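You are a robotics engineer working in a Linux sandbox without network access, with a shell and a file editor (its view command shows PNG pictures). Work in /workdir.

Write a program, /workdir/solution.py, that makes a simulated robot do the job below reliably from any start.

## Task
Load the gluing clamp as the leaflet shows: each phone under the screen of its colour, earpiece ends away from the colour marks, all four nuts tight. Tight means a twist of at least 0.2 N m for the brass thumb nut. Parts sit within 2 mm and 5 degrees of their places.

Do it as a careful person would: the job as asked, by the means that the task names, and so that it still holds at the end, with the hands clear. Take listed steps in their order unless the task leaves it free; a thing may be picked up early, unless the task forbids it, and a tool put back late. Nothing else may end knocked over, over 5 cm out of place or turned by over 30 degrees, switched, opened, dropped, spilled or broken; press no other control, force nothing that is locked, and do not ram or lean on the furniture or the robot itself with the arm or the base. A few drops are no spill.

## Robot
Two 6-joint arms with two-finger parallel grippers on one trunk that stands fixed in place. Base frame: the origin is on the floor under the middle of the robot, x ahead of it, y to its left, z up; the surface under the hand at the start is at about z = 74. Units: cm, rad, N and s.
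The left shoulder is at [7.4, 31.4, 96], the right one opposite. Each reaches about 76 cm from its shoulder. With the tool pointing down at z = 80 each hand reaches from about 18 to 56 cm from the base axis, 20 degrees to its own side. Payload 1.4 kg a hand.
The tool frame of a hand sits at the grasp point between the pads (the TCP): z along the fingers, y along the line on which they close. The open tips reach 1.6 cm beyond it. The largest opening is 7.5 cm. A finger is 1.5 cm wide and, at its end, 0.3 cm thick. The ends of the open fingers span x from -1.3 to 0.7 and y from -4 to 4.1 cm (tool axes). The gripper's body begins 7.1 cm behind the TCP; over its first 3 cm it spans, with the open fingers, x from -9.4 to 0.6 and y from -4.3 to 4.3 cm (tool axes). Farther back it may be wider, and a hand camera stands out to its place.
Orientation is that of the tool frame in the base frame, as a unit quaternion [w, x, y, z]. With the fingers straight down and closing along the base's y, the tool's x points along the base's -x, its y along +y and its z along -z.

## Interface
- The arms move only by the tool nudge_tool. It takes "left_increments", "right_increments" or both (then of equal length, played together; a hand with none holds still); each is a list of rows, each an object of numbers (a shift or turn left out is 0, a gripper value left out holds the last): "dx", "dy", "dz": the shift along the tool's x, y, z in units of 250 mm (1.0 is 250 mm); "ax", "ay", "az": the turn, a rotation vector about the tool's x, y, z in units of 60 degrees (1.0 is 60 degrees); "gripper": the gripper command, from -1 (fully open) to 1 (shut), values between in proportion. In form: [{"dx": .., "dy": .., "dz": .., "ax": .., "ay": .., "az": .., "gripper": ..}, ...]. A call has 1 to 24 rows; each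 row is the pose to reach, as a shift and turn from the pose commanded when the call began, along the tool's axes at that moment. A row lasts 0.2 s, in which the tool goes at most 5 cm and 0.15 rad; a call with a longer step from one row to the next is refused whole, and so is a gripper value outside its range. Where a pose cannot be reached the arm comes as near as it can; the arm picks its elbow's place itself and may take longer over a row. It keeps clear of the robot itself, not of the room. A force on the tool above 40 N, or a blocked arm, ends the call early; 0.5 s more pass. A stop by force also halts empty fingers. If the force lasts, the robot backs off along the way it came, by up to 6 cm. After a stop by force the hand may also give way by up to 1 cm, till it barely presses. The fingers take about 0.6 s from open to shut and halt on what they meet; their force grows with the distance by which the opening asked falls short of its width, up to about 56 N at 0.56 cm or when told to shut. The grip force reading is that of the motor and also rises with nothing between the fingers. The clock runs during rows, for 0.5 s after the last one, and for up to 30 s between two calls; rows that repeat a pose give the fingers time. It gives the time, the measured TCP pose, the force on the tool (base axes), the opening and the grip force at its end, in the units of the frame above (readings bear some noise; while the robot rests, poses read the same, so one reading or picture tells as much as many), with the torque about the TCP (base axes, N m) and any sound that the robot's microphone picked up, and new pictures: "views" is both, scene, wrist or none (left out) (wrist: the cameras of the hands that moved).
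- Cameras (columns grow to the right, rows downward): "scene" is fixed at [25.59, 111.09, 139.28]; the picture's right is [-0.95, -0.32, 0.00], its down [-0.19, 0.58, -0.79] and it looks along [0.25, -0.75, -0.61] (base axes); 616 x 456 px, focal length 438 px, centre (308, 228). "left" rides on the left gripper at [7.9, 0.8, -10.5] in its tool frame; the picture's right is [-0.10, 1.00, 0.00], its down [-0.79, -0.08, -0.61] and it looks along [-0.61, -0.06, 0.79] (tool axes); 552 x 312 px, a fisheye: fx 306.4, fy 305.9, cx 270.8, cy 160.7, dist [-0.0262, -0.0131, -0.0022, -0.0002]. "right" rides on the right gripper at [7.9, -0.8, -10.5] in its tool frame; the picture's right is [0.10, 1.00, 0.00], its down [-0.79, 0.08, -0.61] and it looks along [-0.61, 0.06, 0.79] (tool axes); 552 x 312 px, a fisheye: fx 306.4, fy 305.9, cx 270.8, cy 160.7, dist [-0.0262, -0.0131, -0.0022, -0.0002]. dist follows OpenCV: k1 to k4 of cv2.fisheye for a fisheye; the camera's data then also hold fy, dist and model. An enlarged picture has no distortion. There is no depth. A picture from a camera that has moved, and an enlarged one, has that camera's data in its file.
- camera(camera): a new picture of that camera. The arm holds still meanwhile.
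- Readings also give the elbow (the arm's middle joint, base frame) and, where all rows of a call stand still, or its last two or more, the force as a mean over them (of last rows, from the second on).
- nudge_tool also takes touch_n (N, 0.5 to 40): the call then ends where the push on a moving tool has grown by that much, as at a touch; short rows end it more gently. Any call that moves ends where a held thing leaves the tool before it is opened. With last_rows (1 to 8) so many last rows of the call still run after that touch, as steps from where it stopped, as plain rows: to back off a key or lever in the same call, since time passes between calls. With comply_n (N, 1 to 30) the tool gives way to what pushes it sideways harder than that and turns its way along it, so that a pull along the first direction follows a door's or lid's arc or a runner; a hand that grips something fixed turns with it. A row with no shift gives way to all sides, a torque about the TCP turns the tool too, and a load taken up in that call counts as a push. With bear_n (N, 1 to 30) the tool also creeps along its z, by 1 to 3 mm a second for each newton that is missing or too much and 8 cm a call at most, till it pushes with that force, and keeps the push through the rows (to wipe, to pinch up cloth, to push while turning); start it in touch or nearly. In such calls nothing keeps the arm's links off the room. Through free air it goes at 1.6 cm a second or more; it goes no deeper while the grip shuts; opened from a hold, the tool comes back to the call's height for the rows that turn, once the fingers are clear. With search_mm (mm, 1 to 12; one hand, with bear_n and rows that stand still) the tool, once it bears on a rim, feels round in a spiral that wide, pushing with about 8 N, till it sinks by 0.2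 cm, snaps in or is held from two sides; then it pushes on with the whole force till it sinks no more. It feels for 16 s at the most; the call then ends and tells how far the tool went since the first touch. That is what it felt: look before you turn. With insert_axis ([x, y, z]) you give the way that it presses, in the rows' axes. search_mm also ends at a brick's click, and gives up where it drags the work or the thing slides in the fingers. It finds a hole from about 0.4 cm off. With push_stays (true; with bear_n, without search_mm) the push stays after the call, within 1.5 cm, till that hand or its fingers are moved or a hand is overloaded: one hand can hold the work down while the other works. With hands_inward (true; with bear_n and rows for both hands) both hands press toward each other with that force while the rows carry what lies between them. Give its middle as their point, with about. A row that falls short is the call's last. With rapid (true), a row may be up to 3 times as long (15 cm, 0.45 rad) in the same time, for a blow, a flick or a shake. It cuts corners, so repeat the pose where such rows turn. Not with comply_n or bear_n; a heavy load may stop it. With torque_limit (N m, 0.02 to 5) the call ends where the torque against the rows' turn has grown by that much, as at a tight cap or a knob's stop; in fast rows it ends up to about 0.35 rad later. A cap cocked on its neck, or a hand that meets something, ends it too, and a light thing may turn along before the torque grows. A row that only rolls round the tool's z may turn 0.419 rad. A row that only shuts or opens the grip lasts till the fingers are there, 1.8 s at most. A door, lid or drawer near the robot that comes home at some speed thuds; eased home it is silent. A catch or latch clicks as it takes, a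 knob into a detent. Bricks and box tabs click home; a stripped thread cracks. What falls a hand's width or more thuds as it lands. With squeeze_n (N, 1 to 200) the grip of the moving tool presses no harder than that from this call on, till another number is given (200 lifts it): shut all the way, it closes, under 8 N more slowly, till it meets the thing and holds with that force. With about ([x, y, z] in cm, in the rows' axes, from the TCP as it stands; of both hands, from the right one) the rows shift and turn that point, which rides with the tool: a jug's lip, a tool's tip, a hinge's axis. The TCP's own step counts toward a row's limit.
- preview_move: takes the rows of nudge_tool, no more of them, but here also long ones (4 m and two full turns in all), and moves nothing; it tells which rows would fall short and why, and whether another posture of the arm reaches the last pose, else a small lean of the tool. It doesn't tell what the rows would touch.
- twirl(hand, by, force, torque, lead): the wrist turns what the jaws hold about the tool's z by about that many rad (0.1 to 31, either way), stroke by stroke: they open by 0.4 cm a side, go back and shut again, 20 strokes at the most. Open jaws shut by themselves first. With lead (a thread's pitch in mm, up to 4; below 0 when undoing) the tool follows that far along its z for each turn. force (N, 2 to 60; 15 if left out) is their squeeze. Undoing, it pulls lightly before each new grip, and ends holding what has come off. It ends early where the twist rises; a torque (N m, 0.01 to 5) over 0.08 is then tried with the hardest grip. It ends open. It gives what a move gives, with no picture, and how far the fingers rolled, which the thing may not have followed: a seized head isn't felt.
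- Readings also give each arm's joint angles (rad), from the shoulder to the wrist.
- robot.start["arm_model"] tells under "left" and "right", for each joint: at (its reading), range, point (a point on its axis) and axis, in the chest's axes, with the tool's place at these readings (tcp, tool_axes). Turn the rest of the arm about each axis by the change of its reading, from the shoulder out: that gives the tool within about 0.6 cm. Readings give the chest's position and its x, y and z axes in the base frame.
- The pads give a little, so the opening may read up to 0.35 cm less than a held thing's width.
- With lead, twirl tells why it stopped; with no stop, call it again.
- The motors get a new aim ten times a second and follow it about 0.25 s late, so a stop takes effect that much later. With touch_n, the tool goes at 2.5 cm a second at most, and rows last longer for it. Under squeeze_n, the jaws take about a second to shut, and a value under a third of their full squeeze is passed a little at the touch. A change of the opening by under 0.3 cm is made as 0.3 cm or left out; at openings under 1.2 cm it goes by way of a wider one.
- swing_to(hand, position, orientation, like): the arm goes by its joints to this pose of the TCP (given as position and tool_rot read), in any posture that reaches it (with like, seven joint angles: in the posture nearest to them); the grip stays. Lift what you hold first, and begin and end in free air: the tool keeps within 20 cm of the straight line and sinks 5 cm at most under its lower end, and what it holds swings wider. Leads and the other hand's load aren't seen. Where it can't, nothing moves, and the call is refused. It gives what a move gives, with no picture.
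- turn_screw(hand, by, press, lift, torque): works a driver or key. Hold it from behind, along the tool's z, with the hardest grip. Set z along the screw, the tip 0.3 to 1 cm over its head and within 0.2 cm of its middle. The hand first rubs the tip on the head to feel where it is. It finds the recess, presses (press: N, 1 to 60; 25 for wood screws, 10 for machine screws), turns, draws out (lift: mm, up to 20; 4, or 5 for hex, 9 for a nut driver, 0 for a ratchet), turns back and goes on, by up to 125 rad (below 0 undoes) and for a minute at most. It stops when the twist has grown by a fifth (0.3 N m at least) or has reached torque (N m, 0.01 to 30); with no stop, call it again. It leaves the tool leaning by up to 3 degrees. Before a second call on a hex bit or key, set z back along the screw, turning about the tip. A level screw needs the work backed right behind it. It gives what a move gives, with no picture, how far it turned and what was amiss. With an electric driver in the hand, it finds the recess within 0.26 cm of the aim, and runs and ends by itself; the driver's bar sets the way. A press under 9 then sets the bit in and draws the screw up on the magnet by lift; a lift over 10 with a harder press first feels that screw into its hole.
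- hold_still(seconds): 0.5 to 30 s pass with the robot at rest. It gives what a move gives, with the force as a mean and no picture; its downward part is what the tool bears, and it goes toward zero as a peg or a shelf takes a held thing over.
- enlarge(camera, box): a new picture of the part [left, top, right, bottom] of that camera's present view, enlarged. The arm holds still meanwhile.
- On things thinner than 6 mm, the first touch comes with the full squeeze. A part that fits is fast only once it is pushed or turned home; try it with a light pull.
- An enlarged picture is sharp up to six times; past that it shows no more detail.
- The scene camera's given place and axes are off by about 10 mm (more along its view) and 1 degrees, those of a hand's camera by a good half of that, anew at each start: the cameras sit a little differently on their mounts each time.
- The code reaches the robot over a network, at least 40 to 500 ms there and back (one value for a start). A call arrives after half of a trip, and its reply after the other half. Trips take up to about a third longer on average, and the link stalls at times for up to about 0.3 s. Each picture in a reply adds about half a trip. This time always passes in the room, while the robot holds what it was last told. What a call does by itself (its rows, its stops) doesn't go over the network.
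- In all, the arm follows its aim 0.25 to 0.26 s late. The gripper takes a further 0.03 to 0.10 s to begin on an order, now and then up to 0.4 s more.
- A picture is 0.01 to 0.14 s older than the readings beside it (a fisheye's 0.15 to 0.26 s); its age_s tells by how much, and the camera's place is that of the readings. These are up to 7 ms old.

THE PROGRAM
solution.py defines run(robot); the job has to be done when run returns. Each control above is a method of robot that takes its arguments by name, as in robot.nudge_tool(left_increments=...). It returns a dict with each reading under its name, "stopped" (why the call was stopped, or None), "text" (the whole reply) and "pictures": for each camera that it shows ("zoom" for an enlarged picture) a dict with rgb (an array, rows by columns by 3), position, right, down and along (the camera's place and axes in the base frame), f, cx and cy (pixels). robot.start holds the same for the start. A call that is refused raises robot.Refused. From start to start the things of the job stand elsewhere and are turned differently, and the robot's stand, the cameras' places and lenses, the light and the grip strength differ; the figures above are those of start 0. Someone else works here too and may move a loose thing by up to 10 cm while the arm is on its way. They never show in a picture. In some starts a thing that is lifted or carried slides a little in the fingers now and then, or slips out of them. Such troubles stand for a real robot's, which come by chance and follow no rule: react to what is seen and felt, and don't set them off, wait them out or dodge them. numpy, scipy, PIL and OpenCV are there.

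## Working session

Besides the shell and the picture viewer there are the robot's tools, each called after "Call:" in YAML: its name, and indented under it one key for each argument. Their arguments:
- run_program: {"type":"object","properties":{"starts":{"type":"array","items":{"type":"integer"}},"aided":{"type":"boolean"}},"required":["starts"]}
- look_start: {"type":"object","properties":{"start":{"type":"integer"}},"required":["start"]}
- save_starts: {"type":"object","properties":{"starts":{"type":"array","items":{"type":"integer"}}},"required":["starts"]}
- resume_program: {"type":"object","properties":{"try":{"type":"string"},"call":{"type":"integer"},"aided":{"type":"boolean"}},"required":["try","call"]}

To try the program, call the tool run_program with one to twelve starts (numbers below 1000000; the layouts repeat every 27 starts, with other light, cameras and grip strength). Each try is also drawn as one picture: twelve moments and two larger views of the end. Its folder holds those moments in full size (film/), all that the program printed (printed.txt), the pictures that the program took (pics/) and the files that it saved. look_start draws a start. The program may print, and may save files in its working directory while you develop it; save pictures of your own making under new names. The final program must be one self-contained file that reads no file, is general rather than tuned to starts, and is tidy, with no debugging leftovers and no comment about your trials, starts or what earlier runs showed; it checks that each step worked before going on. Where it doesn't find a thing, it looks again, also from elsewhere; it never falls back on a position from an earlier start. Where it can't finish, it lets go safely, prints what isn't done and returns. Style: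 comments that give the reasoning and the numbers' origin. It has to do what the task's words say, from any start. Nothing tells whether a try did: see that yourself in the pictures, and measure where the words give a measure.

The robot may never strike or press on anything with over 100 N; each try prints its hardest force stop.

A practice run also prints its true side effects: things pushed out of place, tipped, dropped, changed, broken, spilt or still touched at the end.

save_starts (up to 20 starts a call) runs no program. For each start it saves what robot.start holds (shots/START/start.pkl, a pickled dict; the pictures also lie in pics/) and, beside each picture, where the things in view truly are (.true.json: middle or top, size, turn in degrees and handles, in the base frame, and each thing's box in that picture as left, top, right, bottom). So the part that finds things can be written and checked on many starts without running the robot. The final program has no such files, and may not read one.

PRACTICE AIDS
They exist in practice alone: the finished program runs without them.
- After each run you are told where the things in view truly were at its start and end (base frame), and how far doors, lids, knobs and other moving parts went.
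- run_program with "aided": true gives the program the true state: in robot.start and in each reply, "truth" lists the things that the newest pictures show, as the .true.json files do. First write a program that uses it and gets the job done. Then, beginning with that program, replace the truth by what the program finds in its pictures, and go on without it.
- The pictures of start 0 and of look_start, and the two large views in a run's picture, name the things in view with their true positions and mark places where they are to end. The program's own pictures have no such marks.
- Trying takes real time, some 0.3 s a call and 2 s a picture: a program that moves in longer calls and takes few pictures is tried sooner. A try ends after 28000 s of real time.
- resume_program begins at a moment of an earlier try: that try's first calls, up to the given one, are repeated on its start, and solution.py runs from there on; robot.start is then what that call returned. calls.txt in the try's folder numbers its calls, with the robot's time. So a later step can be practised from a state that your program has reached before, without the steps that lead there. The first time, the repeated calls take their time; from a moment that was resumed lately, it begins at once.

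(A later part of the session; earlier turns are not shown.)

```bash
cd /workdir && cat src/70_hands*
```

```text
# ---------------------------------------------------------------- moving the parts

TIP = np.array([0.15, 0, 1.8])  # the point between the fingers that meets a table first, in the tool frame
SQUEEZE = {'phone': 20, 'screen': 12, 'pad': 6, 'platen': 20, 'bar': 50, 'nut': 20}
CLOSE_UP = (115, 0, 427, 312)  # the square of the fisheye's picture round the fingers
TILTS = np.array([0, 8, 16, 23, 29, 34, 39]) * DEG  # beyond these the camera sees a flat part almost edge on
STEEP_TILTS = np.r_[TILTS, 43 * DEG, 47 * DEG]  # at 53 degrees it would be as low as the fingertips


def cost_of(way):
    return way[0]


def pinch(depth, along, yaw, tilt):
    """The tool's pose in a part's frame, with the tips that far under its top face and ahead of its middle."""
    return shift(z=-depth) @ turn(z=yaw) @ shift(along) @ tool_axes(0, tilt) @ shift(*-TIP)


def nut_pinch(depth, yaw, tilt):
    """The pads reach 1.3 cm ahead of the tips when upright, and less the more they tilt."""
    return pinch(depth, -0.55 + 0.6 * max(tilt, 0), yaw, tilt)


@lru_cache
def pinches(shape):
    """Ways to hold a part across its width, each with a cost, cheapest first."""
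    if shape is NUT:
        ways = [((tilt / 0.7) ** 2, nut_pinch(1.1, yaw, tilt))
                for tilt in np.r_[STEEP_TILTS, -TILTS[1:4]] for yaw in np.arange(0, 360, 15) * DEG]
    elif shape is BAR:
        # Tilted, and held toward its far end, a bar shows the hole in that end between the fingers.
        ways = [(((tilt - 0.4) / 0.25) ** 2 + ((along - 2) / 2) ** 2, pinch(0.9, along, yaw, tilt))
                for tilt in TILTS[2:] for along in range(-1, 5) for yaw in (0, np.pi)]
    else:
        # A hold a little short of the middle lets the camera see both ends.
        ways = [((tilt / 0.5) ** 2 + ((along + 1.3 - tilt) / 2.4) ** 2, pinch(shape.thick, along, yaw, tilt))
                for tilt in TILTS for along in np.arange(-4.3, 1.8, 0.5) for yaw in (0, np.pi)]
    return sorted(ways, key=cost_of)


@lru_cache
def shoves(shape):
    """Ways to push a part over the mat: the fingertips' way, and the part's pose after each cm, in its frame.

    The part slides along the force, and turns by the force's moment over the square of its friction's
    mean lever. Within 0.4 rad of a side's normal the fingers do not slip.
    """
    (a, b), ways = shape.half, []
    spots = [((a, 1), (1, 0)), ((a, 0), (1, 0)), ((a - 1.2, b), (0, 1)), ((a - 3, b), (0, 1)), ((0, b), (0, 1))]
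    for point, normal in {(tuple(np.multiply(p, s)), tuple(np.multiply(n, s))) for p, n in spots for s in CORNERS}:
        point, normal = np.r_[point, 0], np.r_[normal, 0]
        for aside in (-0.4, 0, 0.4):
            force = -rot((0, 0, aside)) @ normal
            spin = np.cross(point, force) / (0.65 * norm(shape.half)) ** 2
            step = flat(*np.r_[force, spin[2]] / norm(force + np.cross(spin, point)))
            poses = [np.linalg.matrix_power(step, n) for n in (0, *range(11))]
            ways.append(([point + 1.6 * normal] + [apply(T, point + 0.25 * normal) for T in poses[1:]], poses))
    return ways


def span(shape):
    """The opening to go round a part: little for the wide ones, for there is little room beside the studs."""
    return 2 * shape.half[1] + (1.6 if shape in (BAR, NUT) else 0.9)


class Hands(Bench):
    """Picks parts up and lays them down."""

    def __init__(self, robot):
        super().__init__(robot)
        self.load = None  # the arm, the thing in its hand and where that lay
        self.failures = 0

    def room(self, T, opening, obstacles):
        """The least distance of the hand from the obstacles, but for those that the fingertips may stand on."""
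        near = obstacles[norm(obstacles[:, :2] - T[:2, 3]) < 20]
        points, above = apply(inv(T), near), near[:, 2] > apply(T, TIP)[2] + 0.3
        return min(*[body.clearance(points[above]).min(initial=9) for body in finger_bodies(opening)],
                   CAMERA_BODY.clearance(points).min(initial=9),
                   apply(T, CAMERA_BODY.vertices)[:, 2].min() - self.level - 0.4)

    def pose_cost(self, arm, T, opening, obstacles):
        """How awkward a tool pose is; infinite where it is out of reach or runs into something."""
        slack = arm.slack(arm.solve(lifted(T, 1)))
        room = self.room(T, opening, obstacles) if slack > 0 else -1
        return np.inf if room < -0.15 else 3 * ramp(room, 0.7, -0.15) ** 2 + 1.5 * ramp(slack, 0.3, 0) ** 2

    @staticmethod
    def endings(arm, shape, goal, hold):
        """Poses that serve as well as the goal, each with a cost."""
        if shape is NUT:
            yaw = arm.bearing(goal[:3, 3]) - heading(hold @ turn(y=np.pi))
            return [(abs(by) / 2, flat(*goal[:3, 3], yaw + by)) for by in (0, -0.7, 0.7)]
        # A bar's holes take the studs' tips even when it is rolled, which gains 0.45 cm of reach a degree.
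        rolls = np.arange(-20, 21, 2) * DEG if shape is BAR else [0]
        mouth = shift(z=-0.75)
        return [((roll / 0.1) ** 2, goal @ turn(z=yaw) @ mouth @ turn(x=roll) @ inv(mouth))
                for yaw in np.arange(0, 2 * np.pi, shape.period) for roll in sorted(rolls, key=abs)]

    def best_hold(self, arm, thing, start, goal):
        """The cheapest (cost, hold, end pose) to take a thing from one pose to another, or None."""
        obstacles, opening, best = self.obstacles(thing), span(thing.shape), (np.inf,)
        ground = apply(start, thing.shape.solids[0].vertices)[:, 2].min() - 0.5 * (thing.shape is NUT)
        tips = [TIP + (x, y, 0) for x in (0, -1.1) for y in (-opening / 2, opening / 2)]
        for cost, hold in pinches(thing.shape):
            if cost > best[0]:
                break
            if apply(start @ hold, tips)[:, 2].min() < max(ground, self.level - 0.1) - 0.3:
                continue
            # After failures, chance has a say, so that the same one is not met for ever.
            cost += self.pose_cost(arm, start @ hold, opening, obstacles) + 0.3 * self.failures * self.random.random()
            for extra, T in self.endings(arm, thing.shape, goal, hold):
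                total = cost + extra + self.pose_cost(arm, T @ hold, opening, obstacles) if cost + extra < best[0] else np.inf
                if total < best[0]:
                    best = total, hold, T
        return best if best[0] < np.inf else None

    def approach(self, arm, thing, hold):
        """Looks at a thing from over the hold. False where it lies too differently for the plan."""
        planned, back = thing.T, min(1, thing.shape.half[0] / 6)
        self.travel(arm, arm.within_reach(lifted(planned @ hold @ shift(back, 0, -1.5), 3)), opening=span(thing.shape))
        picture = arm.look()
        if not self.spot(picture, thing, 13):
            self.lose(thing)
            raise Trouble(f'the {thing.shape.name} was not where it had been seen')
        d = gap(planned, thing.T)
        return norm(d[:3]) < 1.2 and norm(d[3:]) < (0.25 if thing.shape is NUT else 0.12)

    def pick(self, arm, thing, hold):
        """Returns the thing's pose in the tool frame."""
        shape, back = thing.shape, inv(hold)

        def look():
            before = thing.T
            if not self.spot(arm.look(CLOSE_UP), thing, 1.5) or abs(gap(before, thing.T)[5]) > 0.2:
                raise Trouble(f'the {shape.name} does not lie between the fingers as planned')
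            return (arm.T @ back - thing.T)[2, 3]
        arm.line_up(back, thing.T, shape.thick + 1.0, 0.4)
        look()
        arm.line_up(back, thing.T, shape.thick + 1.0, 0.12)
        # Beside a stand or a nut, the mat does not stop the tips at the right depth.
        aloft = apply(thing.T @ hold, TIP)[2] > self.level + 0.65
        arm.lower((arm.T @ back - thing.T)[2, 3] - 0.2 * aloft)
        height = look()
        for _ in range(3):
            if height > 0.3 * shape.thick:
                arm.lower_further(height)
                height = look()
        note('before grip', slope(hold) / DEG, gap(thing.T @ hold, arm.T))  # dev
        if height > 0.65 * shape.thick:
            raise Trouble(f'the fingers did not get down beside the {shape.name}')
        arm.relax()
        arm.grip(0, SQUEEZE[shape.kind])
        note('gripped', arm.opening, arm.reply[arm.side + '_grip_force'], gap(thing.T @ hold, arm.T))  # dev
        if not self.holds(arm, shape):
            raise Trouble(f'the fingers missed the {shape.name}')
        self.load, held = (arm, thing, thing.T), inv(arm.T) @ thing.T
        held[1, 3] = 0
        self.withdraw(arm, 2.5)
        return self.spot_held(arm, arm.look(CLOSE_UP), thing, held, 0.3)

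    @staticmethod
    def holds(arm, shape):
        """The opening reads up to 0.35 cm less than a held thing's width, and foam gives more."""
        return -(0.9 if shape is PAD else 0.45) < arm.opening - 2 * shape.half[1] < 0.2

    def spot_held(self, arm, picture, thing, held, reach=0.1):
        """Refreshes the pose in the hand: a part may slide along the fingers or tip between them."""
        if not self.holds(arm, thing.shape):
            raise Trouble(f'the {thing.shape.name} has left the fingers')
        shape = make_pad(arm.opening + 0.03) if thing.shape is PAD else thing.shape
        thing.T, trust = arm.T @ held, (0.3, 0.3, 0.05, 0.03)
        seen = picture.sight(shape, thing.T, reach, trust)
        # A bar's long edges fit wherever it has slid to.
        if seen.share < 0.75 or shape is BAR:
            pivot = shift(apply(inv(held), TIP)[0])
            guesses = [thing.T @ pivot @ turn(y=tip) @ inv(pivot) @ shift(u, 0, w)
                       for u in (-1.2, -0.6, -0.25, 0, 0.25, 0.6, 1.2)
                       for w, tip in ((0, 0), (-0.4, 0), (0, -0.25), (0, -0.1), (0, 0.1), (0, 0.25))[:1 if seen.share > 0.75 else 6]]
            other = max((picture.sight(shape, T, 0.3, trust) for T in guesses), key=lambda s: s.share)
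            seen = other if other.share > seen.share + 0.02 else seen
        note('  held', seen.share, seen.colour, seen.count, gap(thing.T, seen.T), np.sqrt(np.diag(seen.spread))[:3])  # dev
        shown(picture, thing.shape, seen)  # dev
        if seen.share < 0.5:
            raise Trouble(f'the {shape.name} is not made out in the fingers')
        thing.T = seen.T
        return inv(arm.T) @ seen.T

    def carry(self, arm, thing, held, goal):
        """As low as clears everything, and by a lane before the bed, so that a slip does no harm."""
        start, obstacles = arm.T @ held, self.obstacles(thing)
        (_, a, _), (_, b, _) = (apply(inv(self.bed.T), T[:3, 3]) for T in (start, goal))
        lane = []
        if thing.shape not in (BAR, NUT) and abs(b) < 16 < abs(a):
            lane = [apply(self.bed.T, (u, v, 0))[:2] for u, v in ((-14, np.sign(a) * 21), (-14, b / 2), (-5, 0.7 * b))]
        for z in max(start[2, 3], goal[2, 3] + 2.3) + np.array([0, 1.5, 3, 4.5, 6, 7.5]):
            stops = [lifted(start, z - start[2, 3])] + [pose((*p, z), goal[:3, :3]) for p in lane + [goal[:2, 3]]]
            stops = [arm.within_reach(T @ inv(held)) for T in stops + [lifted(goal, 2.3)]]
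            way = [arm.true(q) for q in arm.rows_through(stops, 1.5)]
            if all(self.room(T, round(arm.opening, 1), obstacles) > 0.1
                   and thing.shape.solids[0].clearance(apply(inv(T @ held), obstacles)).min() > 0.9 for T in way):
                break
        note('carry at', z)  # dev
        try:
            arm.go(*stops)
        finally:
            thing.T = arm.T @ held

    def release(self, arm, thing):
        arm.grip(span(thing.shape))
        self.load = None

    @staticmethod
    def withdraw(arm, height=4):
        arm.go(arm.within_reach(lifted(arm.T, height)), speed=1.5)

    def set_down(self, arm, thing, held, goal):
        """Lays the held thing down where a few millimetres do not matter."""
        self.carry(arm, thing, held, goal)
        held = self.spot_held(arm, arm.look(CLOSE_UP), thing, held)
        arm.line_up(held, goal, 1.0, 0.2)
        arm.lower((arm.T @ held - goal)[2, 3] + 0.15)
        arm.relax()
        thing.T = arm.T @ held
        self.release(arm, thing)
        self.spot(arm.look(CLOSE_UP), thing, 1.5)
        note('set down', gap(goal, thing.T) * [1, 1, 1, 57, 57, 57])  # dev
        self.withdraw(arm)

    def put(self, arm, thing, held, end, seat):
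        """Lands the held thing at `end`, from where it goes to its seat; both are in the bed's frame."""
        shape = thing.shape

        def look():
            nonlocal held
            picture = arm.look(CLOSE_UP)
            held = self.spot_held(arm, picture, thing, held)
            if not (self.spot_bed(picture) or self.spot_bed(arm.look())):
                raise Trouble('the bed is not made out')
            miss = gap(end, inv(self.bed.T) @ thing.T)
            note('miss', miss * [1, 1, 1, 57, 57, 57])  # dev
            return miss
        self.carry(arm, thing, held, self.bed.T @ end)
        miss = look()
        if shape.kind == 'screen':
            # Tips that stand out under a screen meet the phone's rim first; it drops the rest.
            end = lifted(end, max(0, -apply(inv(held), TIP)[2] - shape.thick))
        on_studs, middle = shape in (BAR, NUT), end
        for attempt in range(7):
            # A bar's distance from the camera is the least sure, so it is felt for to either side.
            ahead = 0.3 * (shape is BAR) * np.sign(-held[0, 0]) * (1, 0, 2, 1, -1, 3, 1)[attempt]
            end = middle @ shift(ahead)
            for _ in range(3):
                if not arm.line_up(held, self.bed.T @ end, 1.0, 0.05):
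                    break
                miss = look()
            arm.lower(miss[2] + 0.8 * on_studs)
            miss = look()
            if miss[2] > (-0.45 if on_studs else 0.1) and norm(miss[:2]) < 0.2:
                arm.lower_further(0.4)
                miss = look()
            arm.relax()
            # On the studs' tips a bar or a nut would have stayed higher.
            if miss[2] < -0.45 and norm(miss[:2]) < 0.7 if on_studs else (
                    miss[2] < 0.3 and norm(miss[:2]) < 0.08 + 0.012 * attempt and abs(miss[5]) < 0.02):
                break
        else:
            raise Trouble(f'the {shape.name} does not land in its place')
        if shape is BAR and slope(end) < 0.06:
            arm.go(lifted(arm.T, seat[2, 3] + 0.2 - end[2, 3] - miss[2]), speed=0.7)
        self.release(arm, thing)
        thing.T = self.bed.T @ like(shape, seat, end)
        self.check(arm.look(CLOSE_UP), thing, seat)
        self.withdraw(arm)

    def check(self, picture, thing, seat):
        """Enters a thing as in place or not, as the picture shows it."""
        shape, thing.seat = thing.shape, None
        seen = self.spot(picture, thing, 1.5)
        if not (seen and self.spot_bed(picture)):
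            return False
        place = like(shape, inv(self.bed.T) @ thing.T, seat)
        if shape in (BAR, NUT):
            # The studs hold it in place, if only it is down on them.
            side, height, angle = 0.5, 0.35, 0.06 if shape is BAR else 0.15
        else:
            # A nest or a phone's lips leave 0.05 cm of play; the rest may use 0.15 of the 0.2 allowed.
            side, height, angle = 0.15 if shape in (PAD, PLATEN) else 0.11, 0.13, 0.035
            # Seen at a slant, height and distance trade off; a thing that lies flat settles that.
            guess = self.bed.T @ flat(*place[:2, 3], seat[2, 3], heading(place))
            level = picture.sight(shape, guess, 0.3, LEVEL, self.over(thing))
            note('  free', seen.share, level.share, gap(seat, place) * [1, 1, 1, 57, 57, 57])  # dev
            if level.share > seen.share - 0.06:
                place = inv(self.bed.T) @ level.T
        miss = gap(seat, place)
        note('CHECK', shape.name, miss * [1, 1, 1, 57, 57, 57])  # dev
        if norm(miss[:2]) < side and miss[2] < height and norm(miss[3:]) < angle:
            thing.seat = place
        return thing.seat is not None

    def push(self, arm, thing, way, end):
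        """Pushes a thing to `end` with the shut fingertips; the way and the end are in its frame."""
        planned = thing.T
        self.travel(arm, arm.within_reach(lifted(planned @ pose(UP, way[0][:3, :3]), 3.5)), opening=7.5)
        # From here the thing's height is known in this posture's own errors.
        self.spot(arm.look(), thing, 1.5)
        start = flat(*thing.T[:3, 3], heading(thing.T))
        arm.grip(0, SQUEEZE['pad'])
        arm.go(arm.within_reach(lifted(start @ way[0], 3)))
        arm.line_up(inv(way[0]), start, 1.3, 0.2)
        arm.lower((arm.T - start @ way[0])[2, 3] - 0.15)
        note('pressing', arm.reply[arm.side + '_ft_force'], gap(start @ way[0], arm.T))  # dev
        thing.T = start @ end
        aims, _ = arm.lead([arm.solve(start @ T) for T in way[1:]])
        arm.play(np.repeat(aims + aims[-1:], 2, axis=0))
        note('dragged', arm.reply[arm.side + '_ft_force'], gap(start @ way[-1], arm.T))  # dev
        arm.go(start @ way[-2], lifted(start @ way[-2], 3), speed=1.5)
        note('predicted', gap(start, thing.T) * [1, 1, 1, 57, 57, 57])  # dev
```

```bash
cd /workdir && cat src/80_nuts* src/90_job* dev/wrap.py dev/x6.py dev/x8.py tools/build.sh
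```

```text
# ---------------------------------------------------------------- turning the nuts

NUT_DOWN = PHONE['gold'].thick + SCREEN['gold'].thick + PAD.thick + PLATEN.thick + BAR.thick + NUT.thick
TIGHT = 0.35  # N m: the 0.2 asked, and room for the error of a twist reckoned from the motors


class Nuts(Hands):
    """The far nuts are out of reach of an upright hand, so a tilted one swings round the stud."""

    def stroke(self, nut, widest):
        """The hand's tilt, and its headings over the widest clockwise stroke that it can make round the nut."""
        arm, obstacles, ways = self.left, self.obstacles(nut), []
        centre = shift(*apply(self.bed.T, (*nut.seat[:2, 3], NUT_DOWN)))
        yaws = arm.bearing(centre[:3, 3]) + np.arange(12, -13, -1) * 0.125
        for tilt in STEEP_TILTS:
            costs = np.array([self.pose_cost(arm, centre @ nut_pinch(1.0, yaw, tilt), span(NUT), obstacles)
                              for yaw in yaws])
            ways += [(costs[i:j].max() + (tilt / 0.45) ** 2 + abs(i + j - 25) / 50 - 4 * np.log(j - i - 1), tilt, yaws[i:j])
                     for i in range(25) for j in range(i + 3, min(i + int(widest / 0.125), 24) + 2)]
        cost, tilt, yaws = min(ways, key=cost_of)
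        if cost == np.inf:
            raise Trouble('the hand finds no room to turn a nut')
        note('STROKE', nut.seat[:3, 3], cost, tilt / DEG, (yaws[[0, -1]] - arm.bearing(centre[:3, 3])) / DEG)  # dev
        return tilt, yaws

    def spot_nut(self, nut):
        """Refreshes how far down its stud a nut is."""
        picture = self.left.look(CLOSE_UP)
        self.spot_bed(picture) or self.spot_bed(self.left.look())
        stud = np.sign(nut.seat[:2, 3]) * (STUD_U, STUD_V)
        seen = max((picture.sight(NUT, self.bed.T @ shift(*stud, nut.seat[2, 3] + w), 0.2, (0.1, 0.2, 0.01, 0.01))
                    for w in (0, -0.3, 0.3)), key=lambda s: s.share)
        shown(picture, NUT, seen)  # dev
        note('NUT', seen.share, seen.count, (inv(self.bed.T) @ seen.T)[:3, 3] - (*stud, 0))  # dev
        if seen.share < 0.4:
            raise Trouble('a nut is not made out on its stud')
        nut.T, nut.seat = seen.T, inv(self.bed.T) @ seen.T

    def wind(self, nut, widest, squeeze, enough):
        """Turns a nut on till enough(twist) says so; the squeeze lets the fingers slip before harm is done.

        Returns the number of strokes.
        """
        arm, (tilt, yaws) = self.left, self.stroke(nut, widest)

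        def grasp(yaw, depth=1.0):
            return shift(*nut.T[:3, 3]) @ nut_pinch(depth, yaw, tilt)

        def swing(yaws, depth=1.0):
            aims, _ = arm.lead([arm.solve(grasp(yaw, depth)) for yaw in yaws])
            arm.play(aims + aims[-1:] * 3)
            note('arc', gap(grasp(yaws[-1], depth), arm.T) * [1, 1, 1, 57, 57, 57], arm.reply['left_ft_force'], arm.reply['left_moment'], arm.opening)  # dev
            return arm.reply['left_moment'][2]
        self.travel(arm, arm.within_reach(lifted(grasp(yaws[0]), 3)), opening=span(NUT))
        self.spot_nut(nut)
        arm.go(grasp(yaws[0]), speed=1.0)
        self.spot_nut(nut)
        # A stroke with open fingers shows what the joints' own friction adds to the reading.
        idle = swing(yaws)
        for count in range(1, 60):
            swing(yaws[::-1])
            self.spot_nut(nut)
            arm.relax()
            arm.grip(0, squeeze)
            if not self.holds(arm, NUT):
                raise Trouble('the fingers missed a nut')
            # Aimed a little low, the hand sets the threads into each other and follows them.
            twist = swing(yaws, 1.12) - idle
            note('TWIST', count, squeeze, twist, arm.reply['left_grip_force'])  # dev
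            arm.relax()
            arm.grip(span(NUT))
            if enough(twist):
                self.withdraw(arm)
                return count
        raise Trouble('a nut does not get tight')

    def tighten(self):
        nuts = sorted((t for t in self.things if t.shape is NUT), key=lambda t: -t.seat[0, 3])
        for nut in nuts:
            self.wind(nut, 3.0, 10, lambda twist: twist > 0.15 or nut.seat[2, 3] < NUT_DOWN + 0.15)
            ckpt(self, 'run down')  # dev


# ---------------------------------------------------------------- the job

def leaflet():
    """The leaflet's steps: for each, the parts with their seats in the bed's frame."""
    steps, w = [], 0.0
    for shapes in (PHONE, SCREEN, dict.fromkeys(COLOURS, PAD), dict.fromkeys(COLOURS, PLATEN)):
        w += shapes['gold'].thick
        steps.append([(shapes[colour], shift(0, NEST_V[colour], w)) for colour in COLOURS])
    steps.append([(BAR, flat(side * STUD_U, 0, w + BAR.thick, np.pi / 2)) for side in (-1, 1)])
    # A nut drops 0.8 cm over a stud's tip before the threads meet.
    steps.append([(NUT, shift(su * STUD_U, sv * STUD_V, STUD_TOP + NUT.thick - 0.8)) for su, sv in CORNERS[::-1]])
    return steps


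STEPS = leaflet()
SEATS = [seat for step in STEPS for seat in step]


class Job(Nuts):
    """Decides what to do next from where the things are, so that a mishap is mended like any other state."""

    def seated(self, shape, seat):
        return next((t for t in self.things
                     if t.shape is shape and t.seat is not None and norm((t.seat - seat)[:2, 3]) < 1), None)

    def next_step(self):
        """The number of the first step that is not done, and its free seats."""
        for number, step in enumerate(STEPS):
            free = [(shape, seat) for shape, seat in step if not self.seated(shape, seat)]
            if free:
                return number, free
        return len(STEPS), []

    def stray(self):
        """The topmost of the things that lie on the bed but not in their place."""
        return max((t for t in self.things if t.seat is None and self.bed.covers(t.T[:3, 3])),
                   key=lambda t: t.T[2, 3], default=None)

    def seat_for(self, thing, seats):
        return min((seat for shape, seat in seats if shape is thing.shape),
                   key=lambda seat: norm((self.bed.T @ seat - thing.T)[:2, 3]))

    def landing(self, shape, seat):
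        """Where the hand has to bring a part: bars and nuts to the studs' tips."""
        return self.bed.T @ (lifted(seat, STUD_TOP + shape.thick - seat[2, 3]) if shape in (BAR, NUT) else seat)

    def clear(self, thing, T, margin):
        """Whether the thing would have that much room all round if it lay at T."""
        points = self.obstacles(thing)
        return not Thing(thing.shape, T).covers(points[points[:, 2] > T[2, 3] - thing.shape.thick + 0.3], margin).any()

    def free_spots(self, thing):
        """Poses, in groups by preference, to lay a thing down for a new hold: on a bare stand or on the mat."""
        shape = thing.shape
        yaws = np.arange(0, shape.period or 0.1, np.pi / 6)
        if shape not in (BAR, NUT):
            yield [lifted(T, shape.thick - SCREEN['gold'].thick) @ turn(z=yaw) for T in self.stands
                   for yaw in yaws if abs(np.sin(yaw)) < 0.6]
        for us, vs in (((-13.5,), (0, 9, -9)), ((-14, -8, -3, 1), (20, -20)), ((-14, -8, -3), (25, -25, 31, -31))):
            yield [self.bed.T @ flat(u, v, shape.thick - BED.thick, yaw) for u in us for v in vs for yaw in yaws]

    def relay(self, thing, seat):
        """The cheapest (cost, arm, hold, spot) to a spot from which the left arm can finish, or None."""
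        best, goal = (np.inf,), self.landing(thing.shape, seat)
        arms = [arm for arm in self.arms if self.best_hold(arm, thing, thing.T, thing.T)]
        least = self.best_hold(self.left, thing, goal, goal) if arms else None
        for spots in self.free_spots(thing) if least else ():
            for spot in spots:
                onward = self.clear(thing, spot, 1.5) and self.best_hold(self.left, thing, spot, goal)
                for arm in arms if onward and onward[0] < best[0] else ():
                    way = self.best_hold(arm, thing, thing.T, spot)
                    if way and way[0] + onward[0] < best[0]:
                        best = way[0] + onward[0], arm, *way[1:]
            if best[0] < least[0] + 4:
                break
        return best if best[0] < np.inf else None

    def rake(self, thing):
        """The best (arm, way, end) to push a thing toward where it can be pinched with ease, or None."""
        arm, obstacles, start = self.nearer(thing.T[:3, 3]), self.obstacles(thing), flat(*thing.T[:3, 3], heading(thing.T))

        def tool(point, tilt, roll):
            point = apply(start, point - (0, 0, thing.shape.thick - 0.2))
            return pose(point) @ tool_axes(arm.bearing(point), tilt) @ turn(z=roll) @ shift(*-TIP)

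        def awkwardness(T):
            # Where there is no hold yet, the nearer the wrist of a tilted one comes, the better.
            wrists = [apply(T @ pinch(0, -3, yaw, TILTS[-1]), -arm.chain.hand) for yaw in (0, np.pi)]
            beyond = norm((wrists - arm.chain.base)[:, :2]).min() - 53
            hold = self.best_hold(arm, thing, T, T) if beyond < 1 else None
            return min(hold[0], 12) if hold else 14 + max(beyond, 0)
        best = awkwardness(start), None
        for points, poses in shoves(thing.shape):
            # Rolled so that the fingers' flat side leads, the hand can tilt more and reach 5 cm farther.
            sideways = (inv(tool(points[0], 0, 0)) @ start)[1, :3] @ (points[1] - points[0])
            rolled = [(tilt, np.sign(sideways) * np.pi / 2) for tilt in (43 * DEG, 49 * DEG, 55 * DEG)]
            for tilt, roll in [(tilt, 0) for tilt in STEEP_TILTS[2:]] + rolled * int(abs(sideways) > 1.2):
                way = [tool(point, tilt, roll) for point in points]
                costs = [self.pose_cost(arm, T, 0, obstacles) for T in way]
                if max(costs[:5]) < 1.5:
                    break
            for n in range(1, len(way)):
                end = start @ poses[n]
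                if max(costs[:n + 1]) == np.inf or not self.clear(thing, end, min(0.8, 0.3 * n - 0.9)):
                    break
                if n % 2 and n > 1:
                    cost = awkwardness(end) + 0.1 * n + 0.2 * max(costs[:n + 1])
                    best = min(best, (cost, (arm, [inv(start) @ T for T in way[:n + 1]], poses[n])), key=cost_of)
        return best[1]

    def place(self, thing, seat, hold, end):
        note('PLAN', thing.shape.name, thing.T[:3, 3], 'to', seat[:3, 3], 'hold', hold[:3, 3], 180 - slope(hold) / DEG, 'roll', slope(end) / DEG)  # dev
        end = inv(self.bed.T) @ end
        # A close look may show that a thing on the bed is in its place after all.
        if self.approach(self.left, thing, hold) and not (
                self.bed.covers(thing.T[:3, 3]) and self.check(self.left.look(CLOSE_UP), thing, seat)):
            self.put(self.left, thing, self.take(self.left, thing, hold), end, seat)

    def move(self, thing, arm, hold, spot):
        note('RELAY', arm.side, thing.shape.name, thing.T[:3, 3], 'to', spot[:3, 3], heading(spot) / DEG, 'hold', hold[:3, 3], 180 - slope(hold) / DEG)  # dev
        if self.approach(arm, thing, hold):
            self.set_down(arm, thing, self.take(arm, thing, hold), spot)

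    def shove(self, thing, arm, way, end):
        note('RAKE', arm.side, thing.shape.name, thing.T[:3, 3], heading(thing.T) / DEG, 'by', gap(thing.T, thing.T @ end) * [1, 1, 1, 57, 57, 57], 'from', apply(way[0], TIP), len(way) - 1, 180 - slope(way[0]) / DEG)  # dev
        planned = thing.T
        self.look_at(thing)
        if norm(gap(planned, thing.T) * (1, 1, 0, 0, 0, 6)) < 1.2:
            self.push(arm, thing, way, end)
            self.look_at(thing)

    def next_things(self, free):
        """The things to deal with next, each with its seat, nearest first."""
        wanted = [t for t in self.things if t.seat is None and any(t.shape is shape for shape, _ in free)]
        # What lies loose on the bed is in the way, and goes first.
        stray = self.stray()
        if stray:
            return [(stray, self.seat_for(stray, free if stray in wanted else SEATS))]
        return [(t, next(seat for shape, seat in free if shape is t.shape))
                for t in sorted(wanted, key=lambda t: norm((t.T - self.bed.T)[:2, 3]))]

    def advance(self, free):
        """Brings one thing to its seat, or else nearer to it."""
        shapes, pairs = [shape for shape, _ in free], self.next_things(free)
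        ways = [(self.best_hold(self.left, t, t.T, self.landing(t.shape, seat)), t, seat)
                for t, seat in pairs if t.shape in shapes]
        direct = min(((way[0], t, seat, *way[1:]) for way, t, seat in ways if way), key=cost_of, default=(np.inf,))
        note('direct cost', direct[0])  # dev
        # An awkward hold is riskier than a second pick.
        for thing, seat in pairs if direct[0] > 2.5 else ():
            way = self.relay(thing, seat)
            if way and way[0] < direct[0] - 1:
                return self.move(thing, *way[1:])
        if direct[0] < np.inf:
            return self.place(*direct[1:])
        if self.missing(shapes):
            self.search(shapes)
            if self.missing(shapes):
                raise Trouble(f'a {shapes[0].kind} is not found')
            return
        for thing, seat in pairs:
            if not thing.followed:
                # From afar it may have been seen wrongly.
                thing.followed = True
                return self.lose(thing)
            way = not self.bed.covers(thing.T[:3, 3]) and self.rake(thing)
            if way:
                return self.shove(thing, *way)
            thing.followed = False
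        raise Trouble(f'no hold is found for the {pairs[0][0].shape.name}')

    def take(self, arm, thing, hold):
        """Picks a thing up; a screen leaves its stand behind as an obstacle."""
        held = self.pick(arm, thing, hold)
        place = self.load[2]
        if thing.shape.kind == 'screen' and abs(place[2, 3] - self.level - thing.shape.top) < 0.4 and not any(
                norm((place - T)[:2, 3]) < 3 for T in self.stands):
            self.stands.append(place)
        return held

    def recover(self):
        """Frees the hands: what is still held goes back to where it lay, what has fallen is looked for."""
        if self.load:
            arm, thing, place = self.load
            try:
                if self.holds(arm, thing.shape):
                    held = inv(arm.T) @ thing.T
                    self.withdraw(arm, 2)
                    self.set_down(arm, thing, held, place)
            except Trouble as trouble:
                print('While laying it back:', trouble)
        for arm in self.arms:
            with suppress(Trouble):
                if arm.T[2, 3] < self.level + 11:
                    arm.grip(min(arm.opening + 1.2, 7.5))
                    self.withdraw(arm, self.level + 12 - arm.T[2, 3])
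        if self.load:
            thing, self.load = self.load[1], None
            self.lose(thing)

    def inspect(self):
        """Looks over the tops of the stacks. A part that seems out of place loses its seat and so gets a close look."""
        tops = [thing for thing in self.things if thing.seat is not None and thing.shape not in (BAR, NUT)
                and not any(t.covers(thing.T[:3, 3], 1) and (t.T - thing.T)[2, 3] > 0.1 for t in self.things)]
        for picture in self.tour(*self.view_of(apply(self.bed.T, (-1, 0, 2)), 22, 0)) if tops else ():
            for thing in tops if self.spot_bed(picture) else ():
                seen = picture.sight(thing.shape, thing.T, 0.3, LEVEL, self.over(thing))
                miss = gap(thing.T, seen.T)
                note('INSPECT', thing.shape.name, seen.share, seen.colour, seen.cover, seen.count, miss * [1, 1, 1, 57, 57, 57])  # dev
                shown(picture, thing.shape, seen)  # dev
                if seen.cover > 0.35 and (seen.share < 0.4 or norm(miss[:2]) > 0.25 or abs(miss[5]) > 0.05):
                    thing.seat = None

    def load_bed(self):
        """Works till every part is in its seat."""
        furthest, doubt = 0, False
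        for _ in range(120):
            number, free = self.next_step()
            ckpt(self, number)  # dev
            if number == STOP: return  # dev
            if number > furthest:
                furthest, doubt, self.failures = number, True, 0
            try:
                if doubt and not self.stray():
                    doubt = False
                    self.inspect()
                elif not free:
                    return
                else:
                    self.advance(free)
            except Trouble as trouble:
                print('Trying again:', trouble)
                note('TROUBLE', trouble)  # dev
                if self.failures > MOST: raise  # dev
                self.failures, doubt = self.failures + 1, True
                self.recover()


def run(robot):
    job = Job(robot)
    job.survey()
    job.load_bed()


# ---- dev wrapper
import pickle, time, base64, zlib, sys, traceback, io
np.set_printoptions(suppress=True, precision=2, linewidth=220, floatmode='fixed')
LOG = None
NOTES = sys.stdout
RESUME = globals().get('RESUME')
STOP = None; MOST = 3
def note(*a):
    print('[%d %.0f]' % (LOG.n, LOG.t) if LOG else '', *[('%.2f' % x if isinstance(x, (float, np.floating)) else x) for x in a], file=NOTES, flush=True)
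class Log:
    def __init__(s, robot):
        s.r = robot; s.L = []; s.start = robot.start; s.Refused = robot.Refused; s.n = 0; s.t = 0; s.seen = []; s.base = 0
        s.add('start', {}, robot.start, 0)
    def add(s, n, k, r, dt):
        pics = {c: dict({a: b for a, b in p.items() if a != 'rgb'}, png=cv2.imencode('.jpg', np.asarray(p['rgb']), [1, 97, cv2.IMWRITE_JPEG_SAMPLING_FACTOR, 0x111111])[1]) for c, p in (r.get('pictures') or {}).items()}
        s.L.append((n, k, dict({a: b for a, b in r.items() if a not in ('pictures', 'text')}, real=dt), pics)); s.t = r.get('time_s', s.t)
    def __getattr__(s, n):
        if n.startswith('__'): raise AttributeError(n)
        f = getattr(s.r, n)
        def g(**k):
            t = time.time()
            try: r = f(**k)
            except s.Refused as e:
                note('REFUSED', n, e); s.n += 1; s.add(n, k, {}, 0); raise
            s.n += 1; s.add(n, k, r, time.time() - t); return r
        return g
    def save(s): pickle.dump(s.L, open('log.pkl', 'wb')); pickle.dump(s.seen, open('seen.pkl', 'wb'))
def shown(p, shape, seen): LOG.seen.append((p.n, shape.name, inv(p.T) @ seen.T, seen.share, inv(p.hand[0][1]) @ p.T, p.opening))
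def all_shapes(): return {s.name: s for s in globals().values() if isinstance(s, Shape)} | {s.name: s for s in COUNT}
class Pk(pickle.Pickler):
    def persistent_id(s, o):
        if isinstance(o, Shape): return ('shape', o.name)
        if isinstance(o, Log): return ('log', 0)
        if isinstance(o, type) and globals().get(o.__name__) is o and not o.__module__.startswith(('scipy', 'numpy')): return ('class', o.__name__)
        if isinstance(o, dict) and 'pictures' in o: return ('dict', {k: v for k, v in o.items() if k != 'pictures'})
class Unpk(pickle.Unpickler):
    def persistent_load(s, p): return all_shapes()[p[1]] if p[0] == 'shape' else LOG if p[0] == 'log' else globals()[p[1]] if p[0] == 'class' else p[1]
def ckpt(H, label=''):
    n = LOG.base + LOG.n
    with open('ck_%d.pkl' % n, 'wb') as f: Pk(f).dump((n, H.__dict__))
    note('CKPT', n, label)
def restore(cls):
    H = cls.__new__(cls); LOG.base, H.__dict__ = Unpk(io.BytesIO(zlib.decompress(base64.b64decode(RESUME)))).load(); return H
real_run = globals().get('run')
def run(robot):
    global LOG, NOTES
    NOTES = open('notes.txt', 'w')
    LOG = Log(robot); t = time.time(); c = time.process_time()
    try: (globals().get('experiment') or real_run)(LOG)
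    except Exception as e: traceback.print_exc(file=NOTES); print('CRASH', repr(e))
    finally:
        note('END real %.0f cpu %.0f' % (time.time() - t, time.process_time() - c)); LOG.save()
def experiment(robot):
    if RESUME: J = restore(Job)
    else:
        J = Job(robot); J.survey()
    J.load_bed()
    ckpt(J, 'loaded')
    J.tighten()
    nuts = sorted((t for t in J.things if t.shape is NUT), key=lambda t: -t.seat[0, 3])
    for squeeze, most, lim in ((10, 8, 0.12), (20, 4, 0.3), (30, 2, 0.5)):
        for nut in nuts:
            seen = []
            J.wind(nut, 1.3, squeeze, lambda tw: seen.append(tw) or len(seen) >= most or sum(t > lim for t in seen) >= 2)
        ckpt(J, 'round %d' % squeeze)
    J.park(J.left)
MOST = 1
def experiment(robot):
    STEPS[:] = [[(BAR, lifted(seat, -2.3)) for _, seat in STEPS[4]], STEPS[5]]
    if RESUME: J = restore(Job)
    else:
        J = Job(robot); J.survey()
    try: J.load_bed()
    except Trouble as e:
        note('GIVE UP', e); J.recover(); J.failures = 0
        J.things = [t for t in J.things if t.shape is not BAR or t.seat is not None]
        if len(STEPS) == 2:
            del STEPS[0]; J.load_bed()
    ckpt(J, 'loaded')
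    for nut in [t for t in J.things if t.shape is NUT]:
        seen = []
        try: J.wind(nut, 3.0, 10, lambda tw: seen.append(tw) or len(seen) >= 4)
        except Trouble as e: note('TROUBLE', e); J.recover()
    J.park(J.left)
#!/bin/bash
# [CK=runs/x/ck_N.pkl] build.sh [experiment.py] : dev build;  build.sh final : final build
cd /workdir
if [ "$1" = final ]; then cat src/[0-9]*.py | grep -v '# dev$' > solution.py
else ( cat src/[0-9]*.py; [ -n "$CK" ] && python3 -c "import sys,zlib,base64;print('RESUME =',base64.b64encode(zlib.compress(open(sys.argv[1],'rb').read())))" $CK; cat dev/wrap.py "$@" ) > solution.py; fi
python3 -m py_compile solution.py && wc -l solution.py
```

```bash
cd /workdir && for r in runs/01[789]* runs/02*; do echo "$r: $(grep -c CHECK $r/notes.txt) checks; $(grep CKPT $r/notes.txt | tail -3 | tr '\n' ' ') $(tail -1 $r/notes.txt)"; done; cat tools/n.sh tools/land.sh
```

```text
runs/017_start0: 0 checks;  [5 9] END real 7 cpu 0
runs/018_start0: 226 checks; [714 1043] CKPT 714 platen [716 1046] CKPT 716 pad [719 1049] CKPT 719 end  [719 1049] END real 1317 cpu 154
runs/018_start1: 221 checks; [799 1307] CKPT 799 pad [801 1311] CKPT 801 platen [803 1314] CKPT 803 end  [803 1314] END real 1519 cpu 190
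runs/018_start12: 11 checks; [233 425] CKPT 233 screen [239 437] CKPT 239 screen [241 439] CKPT 241 screen  [245 447] END real 699 cpu 145
runs/018_start2: 21 checks; [420 682] CKPT 420 phone [481 849] CKPT 481 phone [543 1029] CKPT 543 phone  [605 1206] END real 1510 cpu 380
runs/018_start6: 16 checks; [373 605] CKPT 373 phone [379 616] CKPT 379 phone [391 631] CKPT 391 phone  [404 644] END real 925 cpu 157
runs/018_start9: 14 checks; [409 678] CKPT 409 pad [452 764] CKPT 452 pad [456 773] CKPT 456 pad  [519 896] END real 1078 cpu 157
runs/019_start1: 22 checks; [1105 1709] CKPT 1105 4 [1116 1722] CKPT 1116 4 [1315 2008] CKPT 1315 4  [1329 2038] END real 2649 cpu 259
runs/019_start12: 4 checks; [542 769] CKPT 542 1 [559 792] CKPT 559 1 [561 796] CKPT 561 1  [578 822] END real 1088 cpu 119
runs/019_start6: 17 checks; [1873 2224] CKPT 1873 4 [2039 2413] CKPT 2039 4 [2041 2418] CKPT 2041 4  [2177 2556] END real 3683 cpu 320
runs/019_start9: 8 checks; [439 789] CKPT 439 2 [441 793] CKPT 441 2 [445 801] CKPT 445 2  [445 801] END real 885 cpu 131
runs/020_start1: 0 checks;  [37 111] END real 65 cpu 0
runs/020_start12: 0 checks;  [37 109] END real 68 cpu 0
runs/020_start6: 0 checks;  [37 104] END real 62 cpu 0
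runs/021_start1: 5 checks; [487 1037] CKPT 487 0 [491 1042] CKPT 491 0 [491 1042] CKPT 491 0  [495 1047] END real 1135 cpu 194
runs/021_start12: 1 checks; [461 987] CKPT 461 0 [493 1046] CKPT 493 0 [493 1046] CKPT 493 0  [506 1068] END real 1118 cpu 206
runs/021_start6: 5 checks; [347 605] CKPT 347 0 [374 647] CKPT 374 0 [377 654] CKPT 377 0  [386 672] END real 806 cpu 145
runs/021_start9: 2 checks; [467 802] CKPT 467 0 [497 855] CKPT 497 0 [497 855] CKPT 497 0  [619 998] END real 1236 cpu 172
#!/bin/bash
# n.sh RUN [from to] : notes without the bulk
f=/workdir/runs/$1/notes.txt
if [ -z "$2" ]; then grep -E "PLAN|RELAY|RAKE|TROUBLE|END|Error|STROKE" $f | cut -c1-${W:-130}
else awk -v a=$2 -v b=$3 '/^\[[0-9]+ [0-9]+\]/{n=substr($1,2)+0} n>=a&&n<=b' $f | grep -vE "${X:-spot\?|pulse|CKPT| go (left|right)}" | cut -c1-${W:-150}; fi
#!/bin/bash
# land.sh RUN from to : landings
tools/n.sh $1 $2 $3 | awk '/PLAN|RELAY|CHECK|TROUBLE/{print substr($0,1,110)} / miss \[/{m=$0; sub(/.*miss /,"",m); if(l){print l, "->", m; l=""} last=m} / lower /{l=$1" "last}'
```

```bash
cd /workdir && tools/n.sh 021_start1 | cut -c1-200 | head -120
```

```text
[80 233] PLAN bar [35.41 13.83 75.26] to [-3.60  0.00  1.22] hold [-1.43  0.00  0.82] 23.00 roll 0.00
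[121 315] PLAN bar [30.79 14.04 75.30] to [3.60 0.00 1.22] hold [-1.43  0.00  0.82] 23.00 roll 0.81
[173 391] PLAN nut [25.86 -0.46 75.73] to [ 3.60 13.30  5.70] hold [-0.57  0.00  0.70] 8.00 roll 0.00
[219 464] PLAN nut [24.90 28.00 75.70] to [  3.60 -13.30   5.70] hold [-0.23 -0.84  0.62] 23.00 roll 0.00
[247 514] PLAN nut [23.40 21.27 75.25] to [-3.60 13.30  5.70] hold [-0.35 -0.20  0.70] 0.00 roll 0.00
[249 519] RELAY left nut [23.76 21.10 74.82] to [34.78 22.81 75.38] 1.00 hold [ 0.28 -0.08  0.50] 23.00
[251 524] PLAN nut [23.62 21.09 75.32] to [-3.60 13.30  5.70] hold [-0.40  0.00  0.70] 0.00 roll 0.00
[253 529] RELAY left nut [23.80 21.14 74.92] to [34.78 22.81 75.38] 16.00 hold [ 0.25 -0.15  0.50] 23.00
[255 534] PLAN nut [23.65 21.07 75.33] to [-3.60 13.30  5.70] hold [-0.40  0.00  0.70] 0.00 roll 0.00
[262 547] TROUBLE the nut does not lie between the fingers as planned
[264 552] PLAN nut [23.55 21.02 75.43] to [-3.60 13.30  5.70] hold [0.00 0.40 0.70] 0.00 roll 0.00
[365 760] TROUBLE a nut is not found
[436 921] TROUBLE a nut is not found
[484 1032] RELAY left nut [24.03 39.36 75.52] to [34.25 14.03 75.65] -29.45 hold [0.29 0.00 0.50] 23.00
[487 1037] TROUBLE the left arm stopped: ["row 3 (row 3: the arm would meet the robot's body; short by 0.9 cm and 0.14 rad)"]
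[487 1037] RELAY left nut [24.03 39.36 75.52] to [34.67 23.02 75.62] -53.76 hold [0.29 0.00 0.50] 23.00
[491 1042] TROUBLE the left arm stopped: ["row 2 (row 2: the arm would meet the robot's body; short by 0.4 cm and 0.035 rad)"]
[491 1042] RELAY left nut [24.03 39.36 75.52] to [34.25 14.03 75.65] -29.45 hold [0.29 0.00 0.50] 23.00
[495 1047] TROUBLE the left arm stopped: ["row 2 (row 2: the arm would meet the robot's body; short by 0.7 cm and 0.052 rad)"]
[495 1047] END real 1135 cpu 194
```

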